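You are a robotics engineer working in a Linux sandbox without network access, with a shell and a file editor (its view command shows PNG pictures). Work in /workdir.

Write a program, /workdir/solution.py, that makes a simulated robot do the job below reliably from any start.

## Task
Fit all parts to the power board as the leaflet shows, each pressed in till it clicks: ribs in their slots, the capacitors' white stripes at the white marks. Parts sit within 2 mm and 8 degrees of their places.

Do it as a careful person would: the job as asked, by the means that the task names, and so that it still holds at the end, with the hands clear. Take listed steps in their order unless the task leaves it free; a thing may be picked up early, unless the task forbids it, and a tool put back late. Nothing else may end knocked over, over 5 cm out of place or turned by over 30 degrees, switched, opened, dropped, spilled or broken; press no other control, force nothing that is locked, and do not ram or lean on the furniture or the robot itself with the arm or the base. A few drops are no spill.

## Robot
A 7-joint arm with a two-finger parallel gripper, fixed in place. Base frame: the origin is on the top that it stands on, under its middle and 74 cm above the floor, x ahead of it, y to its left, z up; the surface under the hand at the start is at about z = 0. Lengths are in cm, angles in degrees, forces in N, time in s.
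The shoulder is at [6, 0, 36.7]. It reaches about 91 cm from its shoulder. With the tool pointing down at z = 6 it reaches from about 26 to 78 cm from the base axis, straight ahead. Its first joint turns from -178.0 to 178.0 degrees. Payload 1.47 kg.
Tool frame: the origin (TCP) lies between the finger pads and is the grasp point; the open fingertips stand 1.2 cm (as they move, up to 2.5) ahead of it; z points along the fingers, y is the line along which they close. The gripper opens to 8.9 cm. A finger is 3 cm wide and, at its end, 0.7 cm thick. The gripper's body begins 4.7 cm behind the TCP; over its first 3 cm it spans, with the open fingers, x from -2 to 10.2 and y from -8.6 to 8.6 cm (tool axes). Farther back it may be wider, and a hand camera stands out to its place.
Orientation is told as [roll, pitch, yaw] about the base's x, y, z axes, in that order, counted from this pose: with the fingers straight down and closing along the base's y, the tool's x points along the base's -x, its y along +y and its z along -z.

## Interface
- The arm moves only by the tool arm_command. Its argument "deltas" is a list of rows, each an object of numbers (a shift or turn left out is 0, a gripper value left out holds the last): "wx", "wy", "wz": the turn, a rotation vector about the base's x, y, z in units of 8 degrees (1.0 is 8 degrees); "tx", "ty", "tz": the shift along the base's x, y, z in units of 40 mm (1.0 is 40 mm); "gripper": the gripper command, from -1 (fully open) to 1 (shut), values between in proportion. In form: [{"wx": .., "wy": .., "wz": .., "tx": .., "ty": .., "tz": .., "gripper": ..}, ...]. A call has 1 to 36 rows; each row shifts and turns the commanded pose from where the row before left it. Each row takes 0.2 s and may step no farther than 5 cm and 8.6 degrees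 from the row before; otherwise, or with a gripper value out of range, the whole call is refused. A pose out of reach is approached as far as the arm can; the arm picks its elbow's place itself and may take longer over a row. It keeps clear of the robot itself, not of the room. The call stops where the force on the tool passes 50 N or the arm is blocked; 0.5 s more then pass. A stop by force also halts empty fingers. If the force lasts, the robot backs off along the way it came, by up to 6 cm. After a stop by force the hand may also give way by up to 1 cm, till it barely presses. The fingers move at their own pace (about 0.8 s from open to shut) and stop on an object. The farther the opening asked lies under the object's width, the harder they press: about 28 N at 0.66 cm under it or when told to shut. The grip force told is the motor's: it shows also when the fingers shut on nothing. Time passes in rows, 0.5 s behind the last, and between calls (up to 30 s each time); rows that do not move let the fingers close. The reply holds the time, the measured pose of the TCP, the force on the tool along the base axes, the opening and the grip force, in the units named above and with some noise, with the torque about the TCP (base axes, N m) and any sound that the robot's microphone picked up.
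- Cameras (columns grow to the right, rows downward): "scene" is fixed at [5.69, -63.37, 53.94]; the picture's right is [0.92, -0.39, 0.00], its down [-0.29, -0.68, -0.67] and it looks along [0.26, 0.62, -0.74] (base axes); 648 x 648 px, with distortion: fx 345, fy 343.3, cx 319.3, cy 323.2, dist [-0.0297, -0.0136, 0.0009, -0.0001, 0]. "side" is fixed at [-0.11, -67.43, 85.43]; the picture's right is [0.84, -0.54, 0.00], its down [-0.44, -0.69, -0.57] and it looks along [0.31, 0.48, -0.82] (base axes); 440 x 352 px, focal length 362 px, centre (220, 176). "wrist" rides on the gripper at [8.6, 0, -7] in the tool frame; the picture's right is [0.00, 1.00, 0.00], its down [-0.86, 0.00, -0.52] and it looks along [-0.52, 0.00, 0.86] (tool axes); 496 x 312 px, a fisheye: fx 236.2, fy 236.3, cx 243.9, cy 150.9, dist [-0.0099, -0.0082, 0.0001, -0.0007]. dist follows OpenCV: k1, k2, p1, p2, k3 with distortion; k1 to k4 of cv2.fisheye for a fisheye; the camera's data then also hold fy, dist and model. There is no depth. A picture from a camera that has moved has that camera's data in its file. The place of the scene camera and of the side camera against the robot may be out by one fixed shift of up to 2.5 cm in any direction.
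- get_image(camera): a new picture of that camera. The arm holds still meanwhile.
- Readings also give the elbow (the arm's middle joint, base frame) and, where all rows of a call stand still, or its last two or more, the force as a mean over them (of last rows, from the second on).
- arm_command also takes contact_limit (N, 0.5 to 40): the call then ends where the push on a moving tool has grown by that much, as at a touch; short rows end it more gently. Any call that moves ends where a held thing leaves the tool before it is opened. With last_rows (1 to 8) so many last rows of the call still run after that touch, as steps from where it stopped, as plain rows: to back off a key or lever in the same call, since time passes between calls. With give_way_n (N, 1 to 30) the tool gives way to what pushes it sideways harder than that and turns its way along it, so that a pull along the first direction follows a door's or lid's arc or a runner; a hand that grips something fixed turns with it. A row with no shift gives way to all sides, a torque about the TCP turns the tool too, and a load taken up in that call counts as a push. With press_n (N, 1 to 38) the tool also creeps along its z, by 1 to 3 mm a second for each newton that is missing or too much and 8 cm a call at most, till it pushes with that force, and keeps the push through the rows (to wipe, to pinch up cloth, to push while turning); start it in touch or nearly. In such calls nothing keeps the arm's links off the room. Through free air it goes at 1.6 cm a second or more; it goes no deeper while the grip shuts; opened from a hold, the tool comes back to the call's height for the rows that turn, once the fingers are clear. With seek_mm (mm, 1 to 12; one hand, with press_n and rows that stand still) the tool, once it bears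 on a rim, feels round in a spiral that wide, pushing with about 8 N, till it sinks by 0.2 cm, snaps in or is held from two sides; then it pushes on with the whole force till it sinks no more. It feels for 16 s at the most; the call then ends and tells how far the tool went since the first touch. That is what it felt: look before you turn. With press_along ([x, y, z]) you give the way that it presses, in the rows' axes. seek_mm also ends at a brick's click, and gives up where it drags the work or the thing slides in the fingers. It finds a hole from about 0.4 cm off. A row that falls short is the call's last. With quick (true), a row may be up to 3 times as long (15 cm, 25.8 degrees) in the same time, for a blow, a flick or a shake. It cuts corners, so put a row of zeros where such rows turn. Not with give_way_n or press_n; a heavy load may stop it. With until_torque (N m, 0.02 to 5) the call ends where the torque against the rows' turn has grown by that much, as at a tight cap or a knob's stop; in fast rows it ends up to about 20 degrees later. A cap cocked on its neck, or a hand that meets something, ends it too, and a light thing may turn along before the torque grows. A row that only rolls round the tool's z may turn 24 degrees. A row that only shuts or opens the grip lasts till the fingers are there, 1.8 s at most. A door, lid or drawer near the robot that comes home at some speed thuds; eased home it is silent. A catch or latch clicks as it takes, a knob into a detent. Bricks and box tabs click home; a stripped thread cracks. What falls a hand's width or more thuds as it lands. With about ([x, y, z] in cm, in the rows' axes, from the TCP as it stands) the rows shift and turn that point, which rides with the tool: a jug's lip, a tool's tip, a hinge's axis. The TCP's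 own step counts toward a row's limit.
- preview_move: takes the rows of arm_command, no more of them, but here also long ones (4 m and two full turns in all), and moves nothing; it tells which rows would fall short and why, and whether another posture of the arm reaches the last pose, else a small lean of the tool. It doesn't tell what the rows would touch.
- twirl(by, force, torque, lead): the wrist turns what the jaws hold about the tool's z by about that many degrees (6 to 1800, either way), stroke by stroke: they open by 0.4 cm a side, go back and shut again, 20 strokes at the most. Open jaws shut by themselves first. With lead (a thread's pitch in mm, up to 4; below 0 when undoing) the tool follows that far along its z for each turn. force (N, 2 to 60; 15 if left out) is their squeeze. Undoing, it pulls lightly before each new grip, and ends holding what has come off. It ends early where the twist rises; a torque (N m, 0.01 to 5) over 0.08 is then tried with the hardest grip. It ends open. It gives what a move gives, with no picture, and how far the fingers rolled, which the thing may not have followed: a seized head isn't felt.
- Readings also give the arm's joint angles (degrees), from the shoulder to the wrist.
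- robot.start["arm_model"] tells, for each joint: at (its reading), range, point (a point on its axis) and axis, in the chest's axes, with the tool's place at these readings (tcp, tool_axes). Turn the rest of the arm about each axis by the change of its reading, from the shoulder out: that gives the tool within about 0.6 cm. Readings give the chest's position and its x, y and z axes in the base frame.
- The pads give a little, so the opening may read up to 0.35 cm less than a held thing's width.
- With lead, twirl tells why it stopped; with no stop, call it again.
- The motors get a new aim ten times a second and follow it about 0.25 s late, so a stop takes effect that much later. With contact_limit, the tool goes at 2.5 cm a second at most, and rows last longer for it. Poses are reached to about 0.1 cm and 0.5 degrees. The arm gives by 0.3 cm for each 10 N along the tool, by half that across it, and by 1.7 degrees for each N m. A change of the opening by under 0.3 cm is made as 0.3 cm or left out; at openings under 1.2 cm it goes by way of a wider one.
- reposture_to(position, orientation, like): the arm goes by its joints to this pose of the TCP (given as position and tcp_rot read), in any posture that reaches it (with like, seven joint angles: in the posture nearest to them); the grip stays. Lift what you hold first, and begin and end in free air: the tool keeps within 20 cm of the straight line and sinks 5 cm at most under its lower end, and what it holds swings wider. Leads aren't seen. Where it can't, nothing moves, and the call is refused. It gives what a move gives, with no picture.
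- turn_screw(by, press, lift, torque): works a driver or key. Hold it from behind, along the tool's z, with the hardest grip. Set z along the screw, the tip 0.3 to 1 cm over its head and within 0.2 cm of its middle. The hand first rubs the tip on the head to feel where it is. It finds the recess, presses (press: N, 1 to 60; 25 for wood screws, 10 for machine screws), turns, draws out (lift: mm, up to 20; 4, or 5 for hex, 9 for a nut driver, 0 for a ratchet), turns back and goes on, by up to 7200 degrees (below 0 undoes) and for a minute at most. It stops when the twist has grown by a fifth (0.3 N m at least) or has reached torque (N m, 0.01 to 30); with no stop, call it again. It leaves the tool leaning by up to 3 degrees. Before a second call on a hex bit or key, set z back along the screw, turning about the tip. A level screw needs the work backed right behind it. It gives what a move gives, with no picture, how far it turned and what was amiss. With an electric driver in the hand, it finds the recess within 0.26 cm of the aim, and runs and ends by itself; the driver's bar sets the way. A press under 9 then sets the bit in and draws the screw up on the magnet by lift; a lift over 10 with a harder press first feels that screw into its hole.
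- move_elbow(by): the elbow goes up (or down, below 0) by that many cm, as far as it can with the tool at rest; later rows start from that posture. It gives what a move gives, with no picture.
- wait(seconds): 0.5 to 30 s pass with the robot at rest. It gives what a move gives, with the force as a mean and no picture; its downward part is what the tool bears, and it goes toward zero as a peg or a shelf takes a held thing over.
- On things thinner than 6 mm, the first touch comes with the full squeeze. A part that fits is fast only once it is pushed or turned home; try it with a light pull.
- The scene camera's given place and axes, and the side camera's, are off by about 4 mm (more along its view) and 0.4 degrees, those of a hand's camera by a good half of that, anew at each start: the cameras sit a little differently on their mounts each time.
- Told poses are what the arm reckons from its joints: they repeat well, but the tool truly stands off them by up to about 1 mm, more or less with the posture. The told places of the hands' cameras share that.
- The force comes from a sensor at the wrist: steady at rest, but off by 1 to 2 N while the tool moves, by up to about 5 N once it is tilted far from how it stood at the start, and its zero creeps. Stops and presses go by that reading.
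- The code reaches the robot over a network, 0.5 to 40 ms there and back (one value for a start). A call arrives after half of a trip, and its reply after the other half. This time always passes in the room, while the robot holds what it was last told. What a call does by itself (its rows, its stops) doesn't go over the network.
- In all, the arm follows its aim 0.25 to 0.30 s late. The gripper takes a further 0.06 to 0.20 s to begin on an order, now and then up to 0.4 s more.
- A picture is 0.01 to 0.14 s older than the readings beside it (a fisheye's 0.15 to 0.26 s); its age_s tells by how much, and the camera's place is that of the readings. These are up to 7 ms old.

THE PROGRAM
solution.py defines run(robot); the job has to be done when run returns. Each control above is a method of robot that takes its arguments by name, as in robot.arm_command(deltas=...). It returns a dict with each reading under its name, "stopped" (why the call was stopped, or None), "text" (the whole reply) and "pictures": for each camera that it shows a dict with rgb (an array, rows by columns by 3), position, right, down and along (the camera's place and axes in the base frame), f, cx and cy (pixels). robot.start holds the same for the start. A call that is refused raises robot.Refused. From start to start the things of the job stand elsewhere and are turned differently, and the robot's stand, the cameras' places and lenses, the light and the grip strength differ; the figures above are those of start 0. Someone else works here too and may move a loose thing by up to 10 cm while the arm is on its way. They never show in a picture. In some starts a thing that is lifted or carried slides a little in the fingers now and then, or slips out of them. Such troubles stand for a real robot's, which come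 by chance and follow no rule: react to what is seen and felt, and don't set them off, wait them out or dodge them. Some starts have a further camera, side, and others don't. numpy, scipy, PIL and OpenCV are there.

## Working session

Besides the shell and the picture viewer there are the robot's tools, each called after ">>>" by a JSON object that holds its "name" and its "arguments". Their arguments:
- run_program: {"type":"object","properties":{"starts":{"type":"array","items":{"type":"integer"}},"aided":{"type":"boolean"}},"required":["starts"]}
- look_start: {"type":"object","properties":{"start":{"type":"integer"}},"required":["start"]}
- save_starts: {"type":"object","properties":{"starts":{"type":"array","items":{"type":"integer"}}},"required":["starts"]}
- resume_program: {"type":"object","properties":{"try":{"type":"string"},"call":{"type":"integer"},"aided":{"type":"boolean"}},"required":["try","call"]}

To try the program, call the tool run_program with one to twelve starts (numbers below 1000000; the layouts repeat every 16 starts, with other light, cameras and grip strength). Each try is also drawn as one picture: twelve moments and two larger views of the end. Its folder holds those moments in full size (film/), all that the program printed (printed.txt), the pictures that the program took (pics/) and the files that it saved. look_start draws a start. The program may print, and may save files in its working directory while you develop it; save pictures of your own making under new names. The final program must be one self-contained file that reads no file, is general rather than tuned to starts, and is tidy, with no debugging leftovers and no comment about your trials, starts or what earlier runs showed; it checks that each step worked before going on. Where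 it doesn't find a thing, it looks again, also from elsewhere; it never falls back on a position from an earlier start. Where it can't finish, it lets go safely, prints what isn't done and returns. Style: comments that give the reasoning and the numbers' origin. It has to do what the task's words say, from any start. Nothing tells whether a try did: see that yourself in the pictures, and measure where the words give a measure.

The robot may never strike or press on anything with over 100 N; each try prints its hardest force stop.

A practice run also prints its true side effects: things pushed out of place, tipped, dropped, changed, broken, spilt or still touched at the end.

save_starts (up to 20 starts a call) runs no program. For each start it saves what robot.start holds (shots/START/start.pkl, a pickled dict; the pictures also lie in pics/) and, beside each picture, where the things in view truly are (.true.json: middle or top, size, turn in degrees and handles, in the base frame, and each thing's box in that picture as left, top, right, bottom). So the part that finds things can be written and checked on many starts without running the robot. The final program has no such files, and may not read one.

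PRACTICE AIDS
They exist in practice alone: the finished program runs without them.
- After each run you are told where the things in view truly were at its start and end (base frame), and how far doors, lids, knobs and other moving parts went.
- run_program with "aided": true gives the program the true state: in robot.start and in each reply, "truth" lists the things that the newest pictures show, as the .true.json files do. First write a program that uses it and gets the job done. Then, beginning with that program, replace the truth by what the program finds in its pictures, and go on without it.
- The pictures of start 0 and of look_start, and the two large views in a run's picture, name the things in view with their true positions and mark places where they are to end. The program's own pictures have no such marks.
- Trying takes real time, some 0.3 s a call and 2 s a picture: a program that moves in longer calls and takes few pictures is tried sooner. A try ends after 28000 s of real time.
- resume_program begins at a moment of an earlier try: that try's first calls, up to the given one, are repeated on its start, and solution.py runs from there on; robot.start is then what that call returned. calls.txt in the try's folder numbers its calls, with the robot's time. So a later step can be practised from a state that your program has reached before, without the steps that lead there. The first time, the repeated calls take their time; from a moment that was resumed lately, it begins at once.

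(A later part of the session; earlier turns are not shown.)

```bash
cd /workdir/dev; cat src/20_vision.py src/35_eye.py
```

```text
# --------------------------------------------------------------------------- vision

def blur(image, sigma):
    return cv2.GaussianBlur(image, (0, 0), sigma)


def slopes_of(image):
    return [cv2.Sobel(image, -1, *order, ksize=1, scale=0.5) for order in ((1, 0), (0, 1))]


def grow(mask, pixels):
    size = 2 * int(round(pixels)) + 1
    return cv2.dilate(mask.astype(np.uint8), cv2.getStructuringElement(cv2.MORPH_ELLIPSE, (size, size))) > 0


def fill(image, known, sigma):
    """The image carried on smoothly from its known pixels into the others."""
    known = known.astype(np.float32)
    total, weight = 1e-9 * TABLE.astype(np.float32), 1e-9
    for scale, share in ((1, 1), (3, 1e-2), (8, 1e-4)):
        total = total + share * blur(image * known[..., None], sigma * scale)
        weight = weight + share * blur(known, sigma * scale)[..., None]
    return total / weight


def hue_mask(image, hue):
    """The pixels that show a part's colour. The limits lie midway between its ratios of red
    and blue to green and those of the table (0.9, 1.12)."""
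    r, g, b = np.moveaxis(image + 8, -1, 0)
    r, b = r / g, b / g
    if hue == "blue":
        return (b > 1.45) & (r < 1.0)
    if hue == "green":
        return (r < 0.7) & (b < 0.8)
    if hue == "copper":
        return (r > 1.2) & (b < 0.9)
    if hue == "yellow":
        return (r > 0.9) & (r <= 1.2) & (b < 0.7)
    if hue == "red":
        return (r > 1.35) & (b >= 0.9)
    return (r > 0.87) & (r < 1.15) & (b > 0.9) & (b < 1.25) & (g < np.where(b < 1.08 * r, 110, 62))


class View:
    """A picture with its camera. mount corrects the told place of the hand's camera."""

    def __init__(self, picture, mount=np.eye(4), gain=1.0):
        axes = np.array([picture["right"], picture["down"], picture["along"]], float).T
        self.told = pose(picture["position"], Rotation.from_matrix(axes).as_matrix())
        self.T = self.told @ mount
        self.rgb = picture["rgb"]
        self.gain = gain
        self.focal = np.array([picture["f"], picture.get("fy", picture["f"])])
        self.centre = np.array([picture["cx"], picture["cy"]])
        self.fisheye = picture.get("model") == "fisheye"
        self.k = np.array(picture.get("dist", np.zeros(5)), float)
        self.hand = []      # the hand's solids, in the base frame

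    @property
    def image(self):
        return self.rgb * np.float32(self.gain)

    def stretch(self, square):
        """The lens's radial distortion (its tangential terms stay under half a pixel)."""
        terms = self.k[:4] if self.fisheye else self.k[[0, 1, 4]]
        return np.polyval(np.r_[terms[::-1], 1], square)

    def project(self, points):
        p = (np.asarray(points) - self.T[:3, 3]) @ self.T[:3, :3]
        side = np.maximum(np.hypot(p[..., 0], p[..., 1]), 1e-9)
        angle = np.arctan2(side, p[..., 2])
        radius = np.minimum(angle, 1.5) if self.fisheye else np.tan(np.minimum(angle, 1.0))
        return p[..., :2] * (radius * self.stretch(radius ** 2) / side)[..., None] * self.focal + self.centre

    def rays(self, u, v):
        """Unit rays through pixels, in the base frame."""
        x, y = (u - self.centre[0]) / self.focal[0], (v - self.centre[1]) / self.focal[1]
        seen = radius = np.maximum(np.hypot(x, y), 1e-9)
        for _ in range(3):
            radius = seen / self.stretch(radius ** 2)
        angle = radius if self.fisheye else np.arctan(radius)
        side = np.sin(angle) / seen
        return np.stack([x * side, y * side, np.cos(angle)], -1) @ self.T[:3, :3].T

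    def inside(self, uv, border=2):
        """Whether pixels lie in the picture; the fisheye's goes black 1 radian off its axis."""
        height, width = self.rgb.shape[:2]
        ok = np.all((uv >= border) & (uv <= np.array([width, height]) - 1 - border), -1)
        off_axis = np.linalg.norm((uv - self.centre) / self.focal, axis=-1)
        return ok & (off_axis < (0.97 if self.fisheye else 1.3))

    def open_sight(self):
        """The pixels that show the room, well clear of the hand."""
        whole = Patch(self)
        return whole.valid & ~grow(np.isfinite(whole.depth_of(self.hand)), 8)

    def sample(self, image, points, outside=np.nan):
        """An image's values where points appear in it."""
        uv = self.project(points)
        u, v = np.moveaxis(np.clip(uv + 0.5, 0, np.subtract(image.shape[::-1], 1)).astype(int), -1, 0)
        return np.where(self.inside(uv), image[v, u], outside)


class Patch:
    """A window of a view round some points, in cells of `step` pixels with `fine` rays a side."""

    def __init__(self, view, points=None, margin=0, step=1, fine=1):
        self.view, self.step, self.fine = view, step, fine
        size = np.array(view.rgb.shape[1::-1])
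        uv = np.array([0 * size, size]) if points is None else view.project(points.reshape(-1, 3))
        self.low = np.clip(uv.min(0) - margin, 0, size - 4 * step).astype(int)
        cells = np.maximum((np.minimum(uv.max(0) + margin, size) - self.low) // step, 4).astype(int)
        (u0, v0), (u1, v1) = self.low, self.low + cells * step
        self.size = tuple(cells)
        self.image = self.shrink(view.rgb[v0:v1, u0:u1] * np.float32(view.gain))
        self.origin = view.T[:3, 3]
        grid = self.grid(1)
        self.valid = view.inside(np.stack(grid, -1))
        self.centre_rays = view.rays(*grid)
        rays = view.rays(*self.grid(fine)) if fine > 1 else self.centre_rays
        self.rays = np.ascontiguousarray(np.moveaxis(rays, -1, 0), np.float32)

    def grid(self, fine):
        return np.meshgrid(*[low - 0.5 + (np.arange(n * fine) + 0.5) * self.step / fine
                             for low, n in zip(self.low, self.size)])

    def shrink(self, image):
        return cv2.resize(image, self.size, interpolation=cv2.INTER_AREA)

    def render(self, model, T):
        """The depth of the model along each ray, and the number of the face met (-1: none)."""
        back = inverse(T)
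        origin = carry(back, self.origin)
        rays = np.tensordot(back[:3, :3].astype(np.float32), self.rays, 1)
        uv = (self.view.project(carry(T, model.corners)) - self.low + 0.5) * self.fine / self.step
        low, high = uv.min(1), uv.max(1)
        bulge = 1 + 0.1 * (high - low).max(1, keepdims=True)    # the lens bends long edges
        windows = np.maximum(np.hstack([low - bulge, high + bulge]), 0).astype(int)
        depth = np.full(rays.shape[1:], np.inf, np.float32)
        faces = np.full(rays.shape[1:], -1)
        for n, (solid, (u0, v0, u1, v1)) in enumerate(zip(model.solids, windows)):
            so_far = depth[v0:v1, u0:u1]
            if so_far.size:
                t, face = solid.hit(origin, rays[:, v0:v1, u0:u1])
                nearer = t < so_far
                np.copyto(so_far, t, where=nearer)
                np.copyto(faces[v0:v1, u0:u1], model.faces[n][face], where=nearer)
        if model is CAPACITOR:
            side = faces == 0
            upward = T[2, :2] @ (origin[:2, None] + rays[:2, side] * depth[side]) / model.half[0]
            faces[side] = len(model.colours) - 1 - np.clip(upward * BANDS, 0, BANDS - 1).astype(int)
        return depth, faces

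    def nearest(self, depth):
        """The least depth in each cell."""
        if self.fine == 1:
            return depth
        return cv2.erode(depth, np.ones((self.fine, self.fine), np.uint8), anchor=(0, 0))[::self.fine, ::self.fine]

    def depth_of(self, solids):
        if not solids:
            return np.full(self.valid.shape, np.inf, np.float32)
        return self.nearest(self.render(Model(solids), np.eye(4))[0])


class Match(Patch):
    """A patch made ready for laying a model over it near the pose T.

    others: solids that may hide it. slack: how far (cm) it may be from T.
    """

    def __init__(self, view, model, T, others=(), step=1, fine=1, slack=0.3):
        self.range = np.linalg.norm(T[:3, 3] - view.T[:3, 3])
        self.cell = step * self.range / view.focal[0]       # cm to a cell, at the thing
        super().__init__(view, carry(T, model.corners), step * (4 + slack / self.cell), step, fine)
        self.model = model
        self.front = cv2.erode(self.depth_of(list(others)), np.ones((3, 3), np.uint8))
        self.valid &= ~grow(np.isfinite(self.depth_of(view.hand)), 2 / step)
        # What lies behind the thing is guessed from round it, but never from its own colour.
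        covered = np.isfinite(self.nearest(self.render(model, T)[0]))
        if isinstance(model, Kind):
            covered |= hue_mask(self.image, model.hue) & np.isinf(self.front)
        covered = grow(covered, max(1, 2 / step))
        self.behind = np.where(covered[..., None], fill(self.image, ~covered & self.valid, 1.5), self.image)
        # How many cells a ray's turn moves its picture, to the right and downward.
        r = self.centre_rays
        down, right = np.gradient(r, axis=0), np.gradient(r, axis=1)
        self.per_turn = [n / np.sum(n * d, -1, keepdims=True)
                         for n, d in ((np.cross(down, r), right), (np.cross(right, r), down))]

    def paint(self, faces):
        """The picture that the model would give, each face as bright as it is seen to be."""
        nominal = self.model.colours
        colours = np.vstack([0.75 * nominal, np.zeros((1, 3), np.float32)])
        on = faces >= 0
        which = faces[on]
        rows, columns = np.nonzero(on)
        rows, columns = rows // self.fine, columns // self.fine
        seen = self.visible[rows, columns].astype(np.float32)
        count = np.bincount(which, seen, len(nominal))[:, None] + 0.5 * self.fine ** 2
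        rest = self.behind * (1 - self.shrink(on.astype(np.float32)))[..., None]
        softness = 0.8 / self.step      # the lens's own blur is about 0.8 pixels
        for _ in range(2):
            left = (self.image - blur(self.shrink(colours[faces]) + rest, softness))[rows, columns]
            change = np.stack([np.bincount(which, left[:, c] * seen, len(nominal)) for c in range(3)], 1)
            wanted = colours[:-1] + change / count
            # Shade and sheen change a face's brightness and pale it, but leave its hue.
            lit = nominal * np.clip(np.sum(wanted * nominal, 1) / np.sum(nominal ** 2, 1), 0.25, 1.5)[:, None]
            play = 3 + 0.16 * lit.mean(1, keepdims=True)
            colours[:-1] = np.clip(wanted, lit - play, lit + 1.3 * play)
        return blur(self.shrink(colours[faces]) + rest, softness)

    def compare(self, T, soften=0.0, edges_only=False):
        """Gauss-Newton terms (H, g) for nudging T, and the areas of misfit that Fit tells of."""
        depth, faces = self.render(self.model, T)
        depth = self.nearest(depth)
        reach = 2 * int(2.5 + 2 * soften) + 1
        depth = np.where(np.isfinite(depth), depth, cv2.erode(depth, np.ones((reach, reach), np.uint8)))
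        self.visible = self.valid & (self.front > np.minimum(depth, 1e3) - 0.15) | self.valid & np.isinf(depth)
        painted = self.paint(faces)
        error = (self.image - painted) * self.visible[..., None]
        hidden = self.valid & ~self.visible
        bare = self.misfit(self.image - self.behind)
        left = np.where(hidden, bare, self.misfit(error))
        own = self.visible & np.isfinite(depth)         # the model's cells and a rim round them
        a, b = (np.array(slopes_of(blur(image, 0.6)))[:, own].ravel() for image in (painted, self.image))
        areas = np.array([left.sum(), left[own].sum(), bare[own].sum(), a @ b, a @ a, b @ b]) * self.cell ** 2
        if soften:
            error, painted = blur(error, soften), blur(painted, soften)
        if edges_only:
            error = error - blur(error, 3 + 2 * soften)
        slopes = slopes_of(painted)
        use = own & (np.sum(slopes[0] ** 2 + slopes[1] ** 2, -1) > 4)
        error, far = error[use], depth[use][:, None]
        arm = self.origin + self.centre_rays[use] * far - T[:3, 3]
        flows = [np.hstack([d[use], np.cross(arm, d[use])]) / far for d in self.per_turn]
        weight = 1 - self.misfit(error)
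        J = -sum(s[use][:, :, None] * f[:, None, :] for s, f in zip(slopes, flows)).reshape(-1, 6)
        # Neighbouring cells err alike, so each counts as if its noise were 60 levels.
        weighted = J.T * np.repeat(weight, error.shape[1]) / 60.0 ** 2
        return weighted @ J, weighted @ error.ravel(), areas

    def details(self, T, rim):
        """The fine detail of the model and of the picture, rim cm inside the model's outline."""
        self.compare(T)
        faces = self.render(self.model, T)[1]
        inner = self.visible & ~grow(self.shrink(np.float32(faces < 0)) > 0.5, rim / self.cell)
        shades = self.model.colours * np.resize(np.float32([0.6, 0.6, 1]), len(self.model.colours))[:, None]
        images = [np.log(image + 20) for image in (blur(self.shrink(shades[faces]), 0.8), self.image)]
        return np.array([(image - blur(image, 0.7 / self.cell))[inner].ravel() for image in images])

    @staticmethod
    def misfit(error):
        """0 to 1 for each cell: half at an error of 30 levels."""
        square = np.mean(error ** 2, -1)
        return square / (square + 30.0 ** 2)


class Outline(Match):
    """A match by the part's colour and by black alone. Shade and sheen can't mislead it,
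    so it finds its way from further off."""

    def __init__(self, view, model, T, others, *sizes):
        super().__init__(view, model, T, others, *sizes)
        (u0, v0), (u1, v1) = self.low, self.low + np.multiply(self.size, self.step)
        self.image = self.shrink(self.marks(blur(view.image[v0:v1, u0:u1], 0.6)))
        known = Model(list(others))
        faces = self.render(known, np.eye(4))[1]
        explained = self.shrink(self.marks(known.colours)[faces] * (faces >= 0)[..., None])
        self.behind = self.image * (cv2.dilate(explained, np.ones((3, 3), np.uint8)) > 0)

    def marks(self, image):
        own, black = hue_mask(image, self.model.hue), hue_mask(image, "black")
        return np.float32(np.stack([70 * own, 30 * black], -1))

    def paint(self, faces):
        on = np.float32(faces >= 0)
        marks = self.shrink(self.marks(self.model.colours)[faces] * on[..., None])
        return blur(marks + self.behind * (1 - self.shrink(on))[..., None], 0.5)


class Fit:
    """A pose with its information matrix. left: the area (square cm) that stays unexplained.
    share: the misfit where the model lies, against that of the bare background there (shown).
    edges: how well the model's edges and the picture's agree, as a correlation."""

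    def __init__(self, T, H, areas):
        self.T, self.H, self.left, self.shown = T, H, areas[0], areas[2]
        self.share = (areas[1] + 0.1) / (areas[2] + 0.1)
        self.edges = areas[3] / np.sqrt(areas[4] * areas[5] + 1)


def belief(sigmas, axes=np.eye(3)):
    """The information matrix of standard errors (3 in cm, 3 in degrees) along given axes."""
    both = np.kron(np.eye(2), axes)
    return both @ np.diag(1 / np.r_[sigmas[:3], np.radians(sigmas[3:])] ** 2) @ both.T


def align(matches, T, softens, prior=None, edges_only=False):
    """Nudge T till the model lies over the pictures; prior is (pose, information).

    Edges that don't match yet make the steps fall short, so steps that keep going the
    same way are lengthened.
    """
    boost, last = 1, None
    for soften in softens:
        terms = [m.compare(T, soften, edges_only) for m in matches]
        seen, g, areas = (sum(t) for t in zip(*terms))
        H = belief([1, 1, 1, 30, 30, 30])
        if prior is not None:
            H, g = H + prior[1], g + prior[1] @ offset(prior[0], T)
        step = np.linalg.solve(H + seen, g)
        if last is not None:
            onward = (step @ seen @ last) / (last @ seen @ last + 1e-9)
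            boost = min(2 * boost, 8) if onward > 0.6 else max(boost / 2, 1) if onward > 0 else 1
        last, step = step, np.linalg.solve(H + seen / boost, g)
        T = nudged(T, step / max(1, np.linalg.norm(step[:3]) / 0.8, np.linalg.norm(step[3:]) / 0.35))
    return Fit(T, seen, areas)


def looking(target, distance, yaw, slant, above=0.0):
    """The tool pose whose camera sees a point from a distance, along a line that runs towards
    yaw and is slant off the vertical, `above` degrees over the picture's middle."""
    sight = turn(Z, yaw) @ turn(Y, -slant) @ -Z
    R = turn(Z, yaw) @ turn(Y, 31 - slant - above) @ DOWN       # the camera leans in by 31 degrees
    return pose(np.asarray(target) - distance * sight - R @ CAMERA[:3, 3], R)


class Eye:
    """The hand's camera, with what has been found out about its colours and its mount."""

    def __init__(self, arm):
        self.arm, self.gain, self.mount = arm, 1.0, np.eye(4)

    def snap(self):
        view = View(self.arm.robot.get_image(camera="wrist")["pictures"]["wrist"], self.mount, self.gain)
        width = self.arm.width
        view.hand = moved(finger_solids(width, width) + bulk_solids(width)[:5], self.arm.tool)
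        return view

    def overlook(self, place, room, furthest=56):
        """A picture of a place from 43 cm up, where the hand passes over the leaflets."""
        foot = self.arm.chain.shoulder * [1, 1, 0]
        out = (place - foot) * [1, 1, 0]
        tools, costs = [], []
        for radius, twist in itertools.product(np.linspace(38, furthest, 4), range(-90, 91, 30)):
            camera = foot + radius * unit(out) + 43 * Z
            tool = looking(place, np.linalg.norm(place - camera), heading(-out) + twist, 0, 2)
            tilt = np.cross(-Z, unit(place - camera))
            tools.append(shifted(nudged(pose(), np.r_[0, 0, 0, tilt]) @ shifted(tool, -place), place))
            costs.append(abs(radius - np.linalg.norm(out)) / 12 + abs(twist) / 150)
        return self.look_from(np.array(tools), np.array(costs), room)

    def look_at(self, target, room, earlier=(), distances=(17, 22, 28), axis=None):
        """A close picture of a point, from as new a side as the room and the arm allow,
        and along an axis if one is given."""
        options = np.array([(distance, yaw, slant, above) for distance in distances for yaw in range(0, 360, 20)
                            for slant, above in ((8, 8), (22, 8), (38, 8), (38, -8), (52, -8))])
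        tools = np.array([looking(target, *option) for option in options])
        sights = (tools @ CAMERA)[:, :3, 3] - target
        costs = (options[:, 0] - distances[0]) / 6 + np.abs(options[:, 2] - 38) / 30 + (options[:, 3] < 0) / 3
        for view in earlier:
            angle = np.degrees(np.arccos(np.clip(unit(sights) @ unit(view.T[:3, 3] - target), -1, 1)))
            costs += 6 * np.maximum(1 - angle / 65, 0)
        if axis is not None:
            costs += 25 * np.maximum(0.72 - np.abs(unit(sights) @ axis), 0)
        on_sight = target + sights[:, None] * np.linspace(0.25, 1, 10)[:, None]
        unhidden = np.all(on_sight[..., 2] > room.height(on_sight, 0.9), 1)
        return self.look_from(tools[unhidden], costs[unhidden], room)

    def look_from(self, tools, costs, room):
        """A picture from one of these poses: the cheapest, counting the arm's effort."""
        ranked = []
        for n in sorted(np.flatnonzero(room.takes_hand(tools, WIDEST, WIDEST, 1.3)), key=lambda n: costs[n]):
            if len(ranked) >= 12 and costs[n] > min(ranked)[0] - 0.3:
                break
            effort = self.arm.chain.best(tools[n], room, self.arm.joints, step=8.0)[1]
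            if np.isfinite(effort):
                ranked.append((costs[n] + effort / 2, n))
        self.arm.opening = WIDEST
        for _, n in sorted(ranked)[:6]:
            try:
                self.arm.travel(tools[n], room)
                return self.snap()
            except Trouble as trouble:
                print("No view from there:", trouble)
        raise Trouble("can't get a view")

    def calibrate(self, views, board, others):
        """Find the camera's mount: the one with which all views agree on the board's pose."""
        for _ in range(3):
            priors = belief([10, 10, 0.03, 0.1, 0.1, 100]), belief([0.3, 0.3, 0.3, 0.4, 0.4, 0.4])
            H = np.kron(np.diag([1, 0]), priors[0]) + np.kron(np.diag([0, 1]), priors[1])
            g = np.r_[priors[0] @ offset(levelled(board), board), priors[1] @ offset(np.eye(4), self.mount)]
            for view in views:
                view.T = view.told @ self.mount
                fit = align([Match(view, BOARD, board, others, slack=0.5)], board, np.linspace(1, 0, 7), edges_only=True)
                # The arm's own reckoning adds an error to each view.
                weight = np.linalg.inv(np.linalg.inv(fit.H + np.eye(6)) + np.linalg.inv(RECKONING))
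                # A camera that sits further one way sees the board further the other way.
                R, lever = view.T[:3, :3], np.cross(board[:3, 3] - view.T[:3, 3], np.eye(3))
                J = np.hstack([np.eye(6), -np.block([[R, lever @ R], [0 * R, R]])])
                H, g = H + J.T @ weight @ J, g + J.T @ weight @ offset(fit.T, board)
            step = np.linalg.solve(H, g)
            board, self.mount = nudged(board, step[:6]), nudged(self.mount, step[6:])
        return board


RECKONING = belief([0.04, 0.04, 0.04, 0.08, 0.08, 0.08])
```

```bash
cd /workdir/dev; cat src/30_arm.py src/40_find.py
```

```text
# ------------------------------------------------------------------------------ arm

WIDEST = 8.88
CAMERA = pose((8.6, 0, -7), np.array([[0, 1, 0], [-0.8568, 0, -0.5156], [-0.5156, 0, 0.8568]]).T)


def tip_reach(opening):
    """How far the fingertips stand ahead of the TCP: they swing on links (from pictures)."""
    return np.interp(opening, (0, 1.3, 2.2, 3.1, 4.4, 6.7, WIDEST), (2.43, 2.53, 2.53, 2.48, 2.37, 1.96, 1.23))


def finger_solids(inner, outer):
    """The space that the fingers sweep between two openings, in the tool frame."""
    tip = max(tip_reach(inner), tip_reach(outer))
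    return [box(1.5, (s * inner / 2, s * (outer / 2 + thick)), (tip - back, tip - front), BLACK)
            for s in (-1, 1) for thick, front, back in ((0.68, 0, 1.7), (1.3, 1.7, 4.2))]


def bulk_solids(opening):
    """The four links and the body's front; then body, wrist and camera (from the scene camera)."""
    links = [box(1.6, (s * opening / 2, s * (opening / 2 + out)), z, BLACK)
             for s in (-1, 1) for out, z in ((2.6, (-3.4, -1.5)), (4.2, (-7.5, -3.4)))]
    return [*links, box(2.5, 5.5, (-8, -4.7), WHITE), box(3.7, 5.2, (-18, -8), WHITE), box(3.7, 3.7, (-26, -18), WHITE),
            box((-5.4, -2.5), 1.7, (-12.5, -8), BLACK), box((3.7, 8), 1, (-13, -8.5), BLACK),
            box(1.6, 1.6, (-2.6, 0.3), BLACK).placed(CAMERA)]


def skin(solids, spacing):
    """Points all over the outside of the solids' boxes."""
    points = []
    for s in solids:
        grid = np.array(list(itertools.product(*[np.linspace(-1, 1, int(2 * h / spacing) + 2) for h in s.half])))
        grid = grid[np.abs(grid).max(1) > 0.999]
        if s.bore is not None:
            grid[:, :2] /= np.maximum(np.hypot(grid[:, :1], grid[:, 1:2]), 1)
        points.append(carry(s.T, grid * s.half))
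    return np.vstack(points)


def carry_all(poses, points):
    """Points (n x 3) under each of many poses (m x 4 x 4)."""
    return points @ np.swapaxes(poses[:, :3, :3], 1, 2) + poses[:, None, :3, 3]


@functools.lru_cache(maxsize=None)
def hand_points(inner, outer):
    return skin(finger_solids(inner, outer), 0.6), skin(bulk_solids(outer), 2.0)


class Room:
    """A map of the height of everything. What is clear of it can also go straight up."""

    CELL, SPAN = 0.15, 105

    def __init__(self, solids):
        size = int(2 * self.SPAN / self.CELL)
        self.maps = {0: np.zeros((size, size), np.float32)}
        for solid in solids:
            i, j = self.cells(carry(solid.T, CORNERS * solid.half))
            window = np.s_[i.min():i.max() + 1, j.min():j.max() + 1]
            x, y = (np.mgrid[window] + 0.5) * self.CELL - self.SPAN
            drop, _ = solid.hit((x, y, 200.0), np.float32(-Z).reshape(3, 1, 1))
            np.maximum(self.maps[0][window], 200 - drop, out=self.maps[0][window])

    def cells(self, points):
        return [np.clip(((points[..., k] + self.SPAN) / self.CELL).astype(int), 0, len(self.maps[0]) - 1)
                for k in (0, 1)]

    def height(self, points, within=0.0):
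        """The greatest height within that distance of each point."""
        n = int(round(within / self.CELL))
        if n not in self.maps:
            self.maps[n] = cv2.dilate(self.maps[0], np.ones((2 * n + 1, 2 * n + 1), np.uint8))
        return self.maps[n][tuple(self.cells(points))]

    def clear(self, poses, points, beside, below):
        placed = carry_all(poses, points)
        return np.all(placed[..., 2] >= self.height(placed, beside) + below, 1)

    def takes_hand(self, tools, inner, outer, margin):
        """Which tool poses keep the fingers a margin off everything, and the rest further."""
        fingers, bulk = hand_points(round(inner, 1), round(outer, 1))
        ok = self.clear(tools, fingers, margin, max(0.17, 0.7 * margin))
        ok[ok] = self.clear(tools[ok], bulk, 0.45 + margin, 0.35 + margin)
        return ok

    def takes_arm(self, joints):
        """joints: the places of the seven joints, for many postures. A link's radius is 5.5."""
        share = np.linspace(0, 1, 6)[:, None, None, None]
        ends = joints[:, [3, 4, 6]]
        along = ends[:, :2] * share + ends[:, 1:] * (1 - share)
        return np.all(along[..., 2] >= self.height(along, 5.5) + 6.5, (0, 2))


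def turns(axis, degrees):
    return Rotation.from_rotvec(np.radians(degrees)[..., None] * axis).as_matrix()


class Chain:
    """The arm's kinematics. Stretched upright, its joints turn about z, y, z, y, z, y, z."""

    def __init__(self, start):
        model, chest = start["arm_model"], pose(start["chest position"], np.array(start["chest axes"]).T)
        self.zero = np.array(model["at"])
        self.points = carry(chest, model["point"])
        self.axes = unit(np.array(model["axis"]) @ chest[:3, :3].T)
        self.tool = chest @ pose(model["tcp"], Rotation.from_matrix(np.array(model["tool_axes"]).T).as_matrix())
        tools, joints = self.forward(np.zeros((1, 7)))
        self.upright, (self.shoulder, elbow, wrist) = tools[0], joints[0, [1, 3, 4]]
        self.upper, self.fore, self.hand = elbow - self.shoulder, wrist - elbow, tools[0, :3, 3] - wrist
        # Ten degrees inside the ranges; further where the arm would be straight or fold on itself.
        self.low, self.high = np.array(model["range"]).T + [[10], [-10]]
        self.low[3], self.high[3], self.low[4], self.high[4] = 32, 153, -140, 140

    def forward(self, postures):
        """The tool's pose and the joints' places for each posture."""
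        T, joints = np.tile(np.eye(4), (len(postures), 1, 1)), []
        for point, axis, angle in zip(self.points, self.axes, (postures - self.zero).T):
            joints.append(carry_all(T, point[None])[:, 0])
            T[:, :3, :3] = T[:, :3, :3] @ turns(axis, angle)
            T[:, :3, 3] = joints[-1] - T[:, :3, :3] @ point
        return T @ self.tool, np.stack(joints, 1)

    def postures(self, tool, step=4.0):
        """All postures that reach a pose, for the last joint taken in steps.

        That joint fixes the wrist's place, whose distance fixes the elbow's bend; the
        forearm must then be square to the sixth axis, which leaves two solutions.
        """
        q7 = np.tile(np.arange(self.low[6], self.high[6], step), 2)
        R6 = tool[:3, :3] @ self.upright[:3, :3].T @ turns(Z, -q7)
        span = tool[:3, 3] - R6 @ self.hand - self.shoulder
        a, b = np.linalg.norm(self.upper), np.linalg.norm(self.fore)
        bend = (np.sum(span ** 2, 1) - a * a - b * b) / (2 * a * b)
        q4 = np.degrees(np.arccos(np.clip(bend, -1, 1))) + heading(self.upper[::-2]) - heading(self.fore[::-2])
        local = turns(Y, -q4) @ self.upper + self.fore
        span6 = np.einsum("nji,nj->ni", R6, span)
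        ratio = local[:, 2] / np.hypot(span6[:, 0], span6[:, 2])
        branch = np.repeat([1, -1], len(q7) // 2)
        q6 = np.degrees(branch * np.arccos(np.clip(ratio, -1, 1)) - np.arctan2(span6[:, 0], span6[:, 2]))
        R5 = R6 @ turns(Y, -q6)
        span5 = np.einsum("nji,nj->ni", R5, span)
        q5 = heading(local.T) - heading(span5.T)
        R3 = R5 @ turns(Z, -q5) @ turns(Y, -q4)
        q1, q3 = np.degrees(np.arctan2(R3[:, 1, 2], R3[:, 0, 2])), np.degrees(np.arctan2(R3[:, 2, 1], -R3[:, 2, 0]))
        q2, mirrored = lean(R3[:, :, 2]), np.abs(q3) > 90
        q = np.stack([q1 + 180 * mirrored, np.where(mirrored, -q2, q2), q3 + 180 * mirrored, q4, q5, q6, q7], 1)
        q = (q + 180) % 360 - 180
        return q[(np.abs(bend) < 1) & (np.abs(ratio) < 1) & np.all((q >= self.low) & (q <= self.high), 1)]

    def best(self, tool, room, near=None, step=4.0):
        """The easiest posture for a pose and its cost, or (None, inf)."""
        q = self.postures(tool, step)
        if len(q):
            q = q[room.takes_arm(self.forward(q)[1])]
        if not len(q):
            return None, np.inf
        cost = np.sum((q[:, [2, 4]] / [90, 90]) ** 2, 1)
        cost += np.sum(((q[:, [3, 5, 6]] - [95, 45, 0]) / [60, 100, 165]) ** 4, 1)
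        # Keep the elbow from behind the base, and leave it some bend in hand to lift the tool.
        cost += np.maximum(-25 - q[:, 1], 0) / 15 + np.maximum(np.abs(q[:, 3] - 93) - 53, 0) / 7
        if near is not None:
            cost += np.abs(q - near).max(1) / 100
        return q[cost.argmin()], cost.min()


def line(A, B, pace=4.5, swing=8.0):
    """Poses from after A to B, a row apart."""
    distance, angle = apart(B, A)
    n = max(1, int(np.ceil(max(distance / pace, angle / swing))))
    return np.array([nudged(A, offset(B, A) * k / n) for k in range(1, n + 1)])


class Arm:
    """Moves the hand. aim: the commanded pose. load: points of what it holds (tool frame)."""

    def __init__(self, robot):
        self.robot, self.chain = robot, Chain(robot.start)
        self.opening, self.load, self.dice = WIDEST, None, np.random.default_rng(0)
        self.note(robot.start)
        self.aim = self.tool

    def note(self, reply):
        turned = Rotation.from_euler("xyz", reply["tcp_rot"], degrees=True).as_matrix()
        self.tool, self.joints = pose(reply["position"], turned @ DOWN), np.array(reply["joint angles"])
        self.width, self.grip = reply["gripper_width"], reply["grip_force"]
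        self.force = np.array(reply.get("mean force", reply["contact_force"]))
        self.heard = " ".join(row for row in reply["text"].splitlines() if row.startswith("heard"))
        self.stopped = reply["stopped"]

    def follow(self, poses, rest=0, **options):
        """Go through poses a row each, then rest for some rows; tells why it was stopped."""
        grip = float(np.clip(1 - 2 * self.opening / WIDEST, -1, 1))
        steps = [offset(B, A) / np.repeat([4, np.radians(8)], 3) for A, B in zip([self.aim, *poses], poses)]
        rows = [dict(zip(("tx", "ty", "tz", "wx", "wy", "wz"), map(float, step)), gripper=grip) for step in steps]
        rows += [{"gripper": grip}] * rest
        for first in range(0, len(rows), 36):
            self.note(self.robot.arm_command(deltas=rows[first:first + 36], **options))
            if self.stopped:
                break
        self.aim = self.tool if self.stopped or "press_n" in options else [self.aim, *poses][-1]
        return self.stopped

    def glide(self, target, pace=4.5, **options):
        return self.follow(line(self.aim, target, pace), **options)

    def settle(self, target):
        """Correct what is off by more than the arm's own steps allow (0.12 cm, 0.5 degrees)."""
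        for _ in range(3):
            error = offset(self.tool, target)
            off = np.abs(error) > np.repeat([0.085, np.radians(0.45)], 3)
            if not off.any():
                break
            self.aim = nudged(target, np.where(off, error, offset(self.aim, target)))
            self.must(self.glide(target, rest=1))

    def set_opening(self, opening):
        self.opening = min(opening, WIDEST)
        self.follow([], rest=1)

    def press(self, force, rest=6, **options):
        """Push down. A push alone makes the arm creep outward, so it gives way sideways."""
        return self.follow([], rest=rest, press_n=float(np.clip(force, 1, 38)), press_along=[0, 0, -1], give_way_n=1, **options)

    @staticmethod
    def must(stopped):
        if stopped:
            raise Trouble(stopped)

    def free(self, tools, room, margin):
        widths = (self.width, self.width) if self.load is not None else sorted((self.width, self.opening))
        ok = room.takes_hand(tools, *widths, margin)
        return ok.all() and (self.load is None or room.clear(tools, self.load, margin, margin).all())

    def climb(self, tool, posture, room):
        """The way up from a pose: (clearance of hand and load, pose, posture) every 2 cm.
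        Where the arm would fold or stretch too far it also leads outward or inward."""
        points = np.vstack([*hand_points(2.0, 2.0)] + ([] if self.load is None else [self.load]))
        way = [(carry(tool, points)[:, 2].min(), tool, posture)]
        while way[-1][0] < 30:
            clearance, tool, posture = way[-1]
            easier = unit((tool[:3, 3] - self.chain.shoulder) * [1, 1, 0]) * np.sign(posture[3] - 90)
            for aside in (0, 1, 2.5, 4):
                higher = shifted(tool, 2 * Z + aside * easier)
                reached = self.nearest(higher, posture, 20)
                if reached is not None and (not aside or self.free(line(tool, higher, 1.0), room, 0.15)):
                    way.append((clearance + 2, higher, reached))
                    break
            else:
                break
        return way

    def travel(self, target, room):
        """Go to a pose: up, across as low as is safe (what slips out falls less far), down."""
        goal, _ = self.chain.best(target, room, self.joints, step=1.0)
        if goal is None:
            raise Trouble("out of reach")
        ways = self.climb(self.aim, self.joints, room), self.climb(target, goal, room)
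        for height in (1.5, 3.5, 6.5, 9.5, 14, 20, 30):
            up, down = (way[:1 + sum(step[0] < height for step in way)] for way in ways)
            (_, start, first), (_, end, last) = up[-1], down[-1]
            lift, sink = [step[1] for step in up[1:]], [step[1] for step in down[-2::-1]]
            straight = self.nearest(end, first, 45)
            if straight is not None and np.abs(straight - last).max() < 25:
                if self.free(line(start, end, 1.0, 2.0), room, 1.0):
                    # The arm follows late, so it waits a row at each corner.
                    return self.must(self.follow(lift + lift[-1:] + [*line(start, end), end] + sink, rest=1))
            route = self.route(first, last, room, tries=0 if height < 6 else 30 if height < 30 else 150)
            if route:
                if lift or self.load is None and abs(self.width - self.opening) > 0.3:
                    self.must(self.follow(lift, rest=1))
                for posture in route:
                    self.swing(posture)
                return self.must(self.follow([*line(self.aim, end)] + sink, rest=1))
        raise Trouble("no free way")

    def nearest(self, tool, posture, within):
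        """The posture that rows would lead to from a given one, if one is within so many degrees."""
        q = self.chain.postures(tool, step=1.0)
        change = np.linalg.norm(q - posture, axis=1)
        return q[change.argmin()] if len(q) and change.min() < within else None

    def sweep(self, first, last):
        return self.chain.forward(np.linspace(first, last, int(np.abs(last - first).max() / 2) + 2))

    def passes(self, first, last, room):
        tools, joints = self.sweep(first, last)
        return room.takes_arm(joints).all() and self.free(tools, room, 1.2)

    def route(self, first, last, room, tries):
        """Postures to pass on a free way. Where the tool would dip or swing wide on the direct
        one, some are tried at random beside it, the nearest first."""
        if self.passes(first, last, room):
            return [last]
        if not (self.passes(first, first, room) and self.passes(last, last, room)):
            return None
        for spread in np.linspace(5, 25, 150)[:tries]:
            shares = np.sort(self.dice.uniform(0.1, 0.9, (1 + (spread > 12), 1)), 0)
            aside = spread * self.dice.normal(size=7) * [0.5, 1, 0.5, 1, 0.5, 1, 0.3]
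            stops = [first, *np.clip(first + shares * (last - first) + aside, self.chain.low, self.chain.high), last]
            if all(self.passes(a, b, room) for a, b in zip(stops, stops[1:])):
                return stops[1:]
        return None

    def swing(self, posture, depth=0):
        """Go by the joints; in halves where the robot would find the tool's way too curved."""
        tools, _ = self.sweep(self.joints, posture)
        places = tools[:, :3, 3]
        astray = np.linalg.norm(places - np.linspace(places[0], places[-1], len(places)), axis=1).max()
        if depth >= 3 or astray < 15 and places[:, 2].min() > min(places[0, 2], places[-1, 2]) - 3:
            angles = Rotation.from_matrix(tools[-1, :3, :3] @ DOWN).as_euler("xyz", degrees=True)
            try:
                self.note(self.robot.reposture_to(position=places[-1].tolist(), orientation=angles.tolist(),
                                                  like=posture.tolist()))
                self.aim = self.tool if self.stopped else tools[-1]
                return self.must(self.stopped)
            except self.robot.Refused as refusal:
                if depth >= 3:
                    raise Trouble(str(refusal)) from refusal
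        self.swing((self.joints + posture) / 2, depth + 1)
        return self.swing(posture, depth + 1)


# ------------------------------------------------------------------ finding fixtures

PLAN_CELL, PLAN_SPAN = 0.5, 100
PLAN = np.stack(np.meshgrid(*[np.arange(-PLAN_SPAN, PLAN_SPAN, PLAN_CELL)] * 2, [0.0], indexing="ij"), -1)[:, :, 0]


def plan_view(views, height):
    """The plane at a height as the views show it from above, and where any shows it."""
    points = PLAN + height * Z
    total, weights = 0, 1e-30
    for view in views:
        uv = view.project(points).astype(np.float32)
        seen = view.sample(view.open_sight(), points, False)
        away = view.T[:3, 3] - points
        weight = seen * (unit(away)[..., 2] * view.focal[0] / np.linalg.norm(away, axis=-1)) ** 8
        total = total + weight[..., None] * cv2.remap(blur(view.image, 0.8), uv, None, cv2.INTER_LINEAR)
        weights = weights + weight
    seen = weights > 1e-6
    plan = (total / weights[..., None]).astype(np.float32)
    plan[~seen] = plan[seen].mean(0)
    return plan, seen


def table_gain(views, board):
    """The factors that bring the table's colour, the commonest round the board, to TABLE."""
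    plan, seen = plan_view(views, 0)
    x, y, _ = np.moveaxis(carry(inverse(board), PLAN), -1, 0)
    colours = plan[seen & (np.abs(x) < 40) & (y > -25) & (y < 10) & ((np.abs(x) > 15) | (y < -10))]
    colour = np.median(colours, 0)
    for within in (0.2, 0.1, 0.06):
        ratio = np.log((colours + 1) / colour)
        alike = (np.ptp(ratio, axis=1) < within) & (np.abs(ratio.mean(1)) < 0.4)     # in light or shade
        colour = np.median(colours[alike], 0) if alike.any() else colour
    return views[0].gain * TABLE / colour


def top_view(model, radius):
    """A model's colours from above, on the table, and where it or a rim round it lies."""
    n = int(radius / PLAN_CELL)
    x, y = np.mgrid[-3 * n - 1:3 * n + 2, -3 * n - 1:3 * n + 2] * PLAN_CELL / 3
    drop, colours = np.full(x.shape, np.inf), np.tile(np.float32(TABLE), x.shape + (1,))
    for solid in model.solids:
        t, _ = solid.hit((x, y, 100.0), np.float32(-Z).reshape(3, 1, 1))
        colours[t < drop], drop = solid.colour, np.minimum(t, drop)
    return cv2.resize(colours, (2 * n + 1,) * 2, interpolation=cv2.INTER_AREA), grow(np.isfinite(drop)[1::3, 1::3], 3)


def best_places(model, plan, allowed, count):
    """The poses at which the model's top view is most like the plan view, with their likeness."""
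    colours, region = top_view(model, 19)
    n, (i, j) = len(region) // 2, np.nonzero(allowed)
    window = np.s_[max(i.min() - n, 0):i.max() + n, max(j.min() - n, 0):j.max() + n]
    pattern, image = shade_and_hue(colours), shade_and_hue(plan[window])
    image = np.clip(image, pattern.min((0, 1)), pattern.max((0, 1)))    # or bright parts would rule
    pattern, found = (pattern - pattern[region].mean(0)) * region[..., None], []
    for yaw in range(0, 360, 4):
        spin = cv2.getRotationMatrix2D((n, n), yaw, 1)
        turned, mask = (cv2.warpAffine(np.float32(a), spin, region.shape) for a in (pattern, region))
        cross = sum(cv2.filter2D(image[..., c], -1, turned[..., c]) for c in range(3))
        spread = cv2.filter2D(np.sum(image ** 2, -1), -1, mask)
        spread -= np.sum(cv2.filter2D(image, -1, mask) ** 2, -1) / mask.sum()
        # A faint likeness counts for less: the picture should vary about as much as the pattern.
        likeness = 2 * cross / (spread + np.sum(turned ** 2)) * allowed[window]
        at = np.unravel_index(likeness.argmax(), likeness.shape)
        found.append((likeness[at], pose(PLAN[window][at], yaw=yaw)))
    places = []
    for likeness, T in sorted(found, key=lambda f: -f[0]):
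        if all(apart(T, other)[0] > 6 or apart(T, other)[1] > 40 for _, other in places):
            places.append((likeness, T))
    return places[:count]


def shade_and_hue(image):
    """Fine detail of brightness, and colour: what glare and shade change least."""
    r, g, b = np.moveaxis(np.log(image + 20), -1, 0)
    return np.dstack([g - 0.8 * blur(g, 4), 2 * (g - r), 2 * (b - g)])


FLAT = belief([100, 100, 0.02, 0.05, 0.05, 1000])       # what stands on the table


def fit_fixture(fixture, views, T, others=(), rounds=8):
    """Align a fixture; gives its fit and how well the details agree (a correlation)."""
    matches = [Match(view, fixture, T, others, step=1 + (apart(view.T, T)[0] < 28), slack=1) for view in views]
    fit = align(matches, T, np.linspace(1, 0, rounds), (T, FLAT), edges_only=True)
    a, b = np.hstack([m.details(fit.T, 2.3 if fixture is BOARD else 0.6) for m in matches])
    return fit, a @ b / np.sqrt((a @ a + 1) * (b @ b + 1))


def find_fixture(fixture, views, allowed, others=()):
    """Where the views show a fixture best: its pose, likeness and agreement."""
    plan, seen = plan_view(views, fixture.sockets[0].floor[2, 3] + 0.4)
    found = [(None, 0, 0)]
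    for likeness, T in best_places(fixture, plan, allowed & seen, 3) if np.any(allowed & seen) else ():
        nearest = sorted((v for v in views if v.inside(v.project(T[:3, 3]))), key=lambda v: apart(v.T, T)[0])
        for way in (T, T @ pose(yaw=180)):
            fit, agreement = fit_fixture(fixture, nearest[:2] or views, way, others)
            found.append((levelled(fit.T), likeness, agreement))
    return max(found, key=lambda f: f[1] + f[2])


# A leaflet is an A3 card that leans back by 27 degrees on a fold. Its origin is the middle
# of its lower edge, with y to the back.
LEAFLET_FACE = pose(rotation=turn(X, 63.2))
LEAFLET = [box(21, (0, 29.7), (-0.3, 0), WHITE).placed(LEAFLET_FACE), box(21, (13, 19.3), (0, 26.5), WHITE)]


def find_leaflets(views, board):
    """The leaflets behind the board: white margins, with the table before and beside them."""
    along, up = np.linspace(-20, 20, 11), (1.5, 4, 6.5)
    inner = [(x, 0.9, 0) for x in along] + [(x, y, 0) for x in (-20.2, 20.2) for y in up]
    outer = [(x, -0.9, 0) for x in along] + [(x, y, 0) for x in (-21.9, 21.9) for y in up]
    points = carry(LEAFLET_FACE, inner + outer)
    whites = []
    for view in views:
        r, g, b = np.moveaxis(view.image, -1, 0)
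        white = blur(np.clip((r - 155) / 25, 0, 1) * (r > 0.92 * b) * (r < 1.3 * b), 1.0)
        whites.append(np.where(view.open_sight(), white, np.nan))

    def scores(places):
        poses = np.tile(board, (len(places), 1, 1))
        poses[:, :3, 3] = carry(board, places * [1, 1, 0])
        poses[:, :3, :3] = board[:3, :3] @ turns(Z, places[:, 2])
        placed, total, count = carry_all(poses, points), 0, 0.5
        for view, white in zip(views, whites):
            contrast = np.subtract(*np.split(view.sample(white, placed), 2, axis=1))
            total, count = total + np.nan_to_num(contrast), count + np.isfinite(contrast)
        return poses, np.mean(total / count, 1)

    def grid(*ranges):
        return np.stack(np.meshgrid(*ranges), -1).reshape(-1, 3)

    places = grid(np.arange(-14, 85, 2.0), np.arange(6, 28, 1.0), np.arange(-24, 25, 4.0))
    rough, found = scores(places)[1], []
    for _ in range(2):
        poses, fine = scores(places[rough.argmax()] + grid(*np.outer((4, 1.2, 4), np.linspace(-1, 1, 11))))
        found.append((poses[fine.argmax()], fine.max()))
        rough[np.abs(places[:, 0] - places[rough.argmax(), 0]) < 42] = -1
    return found
```

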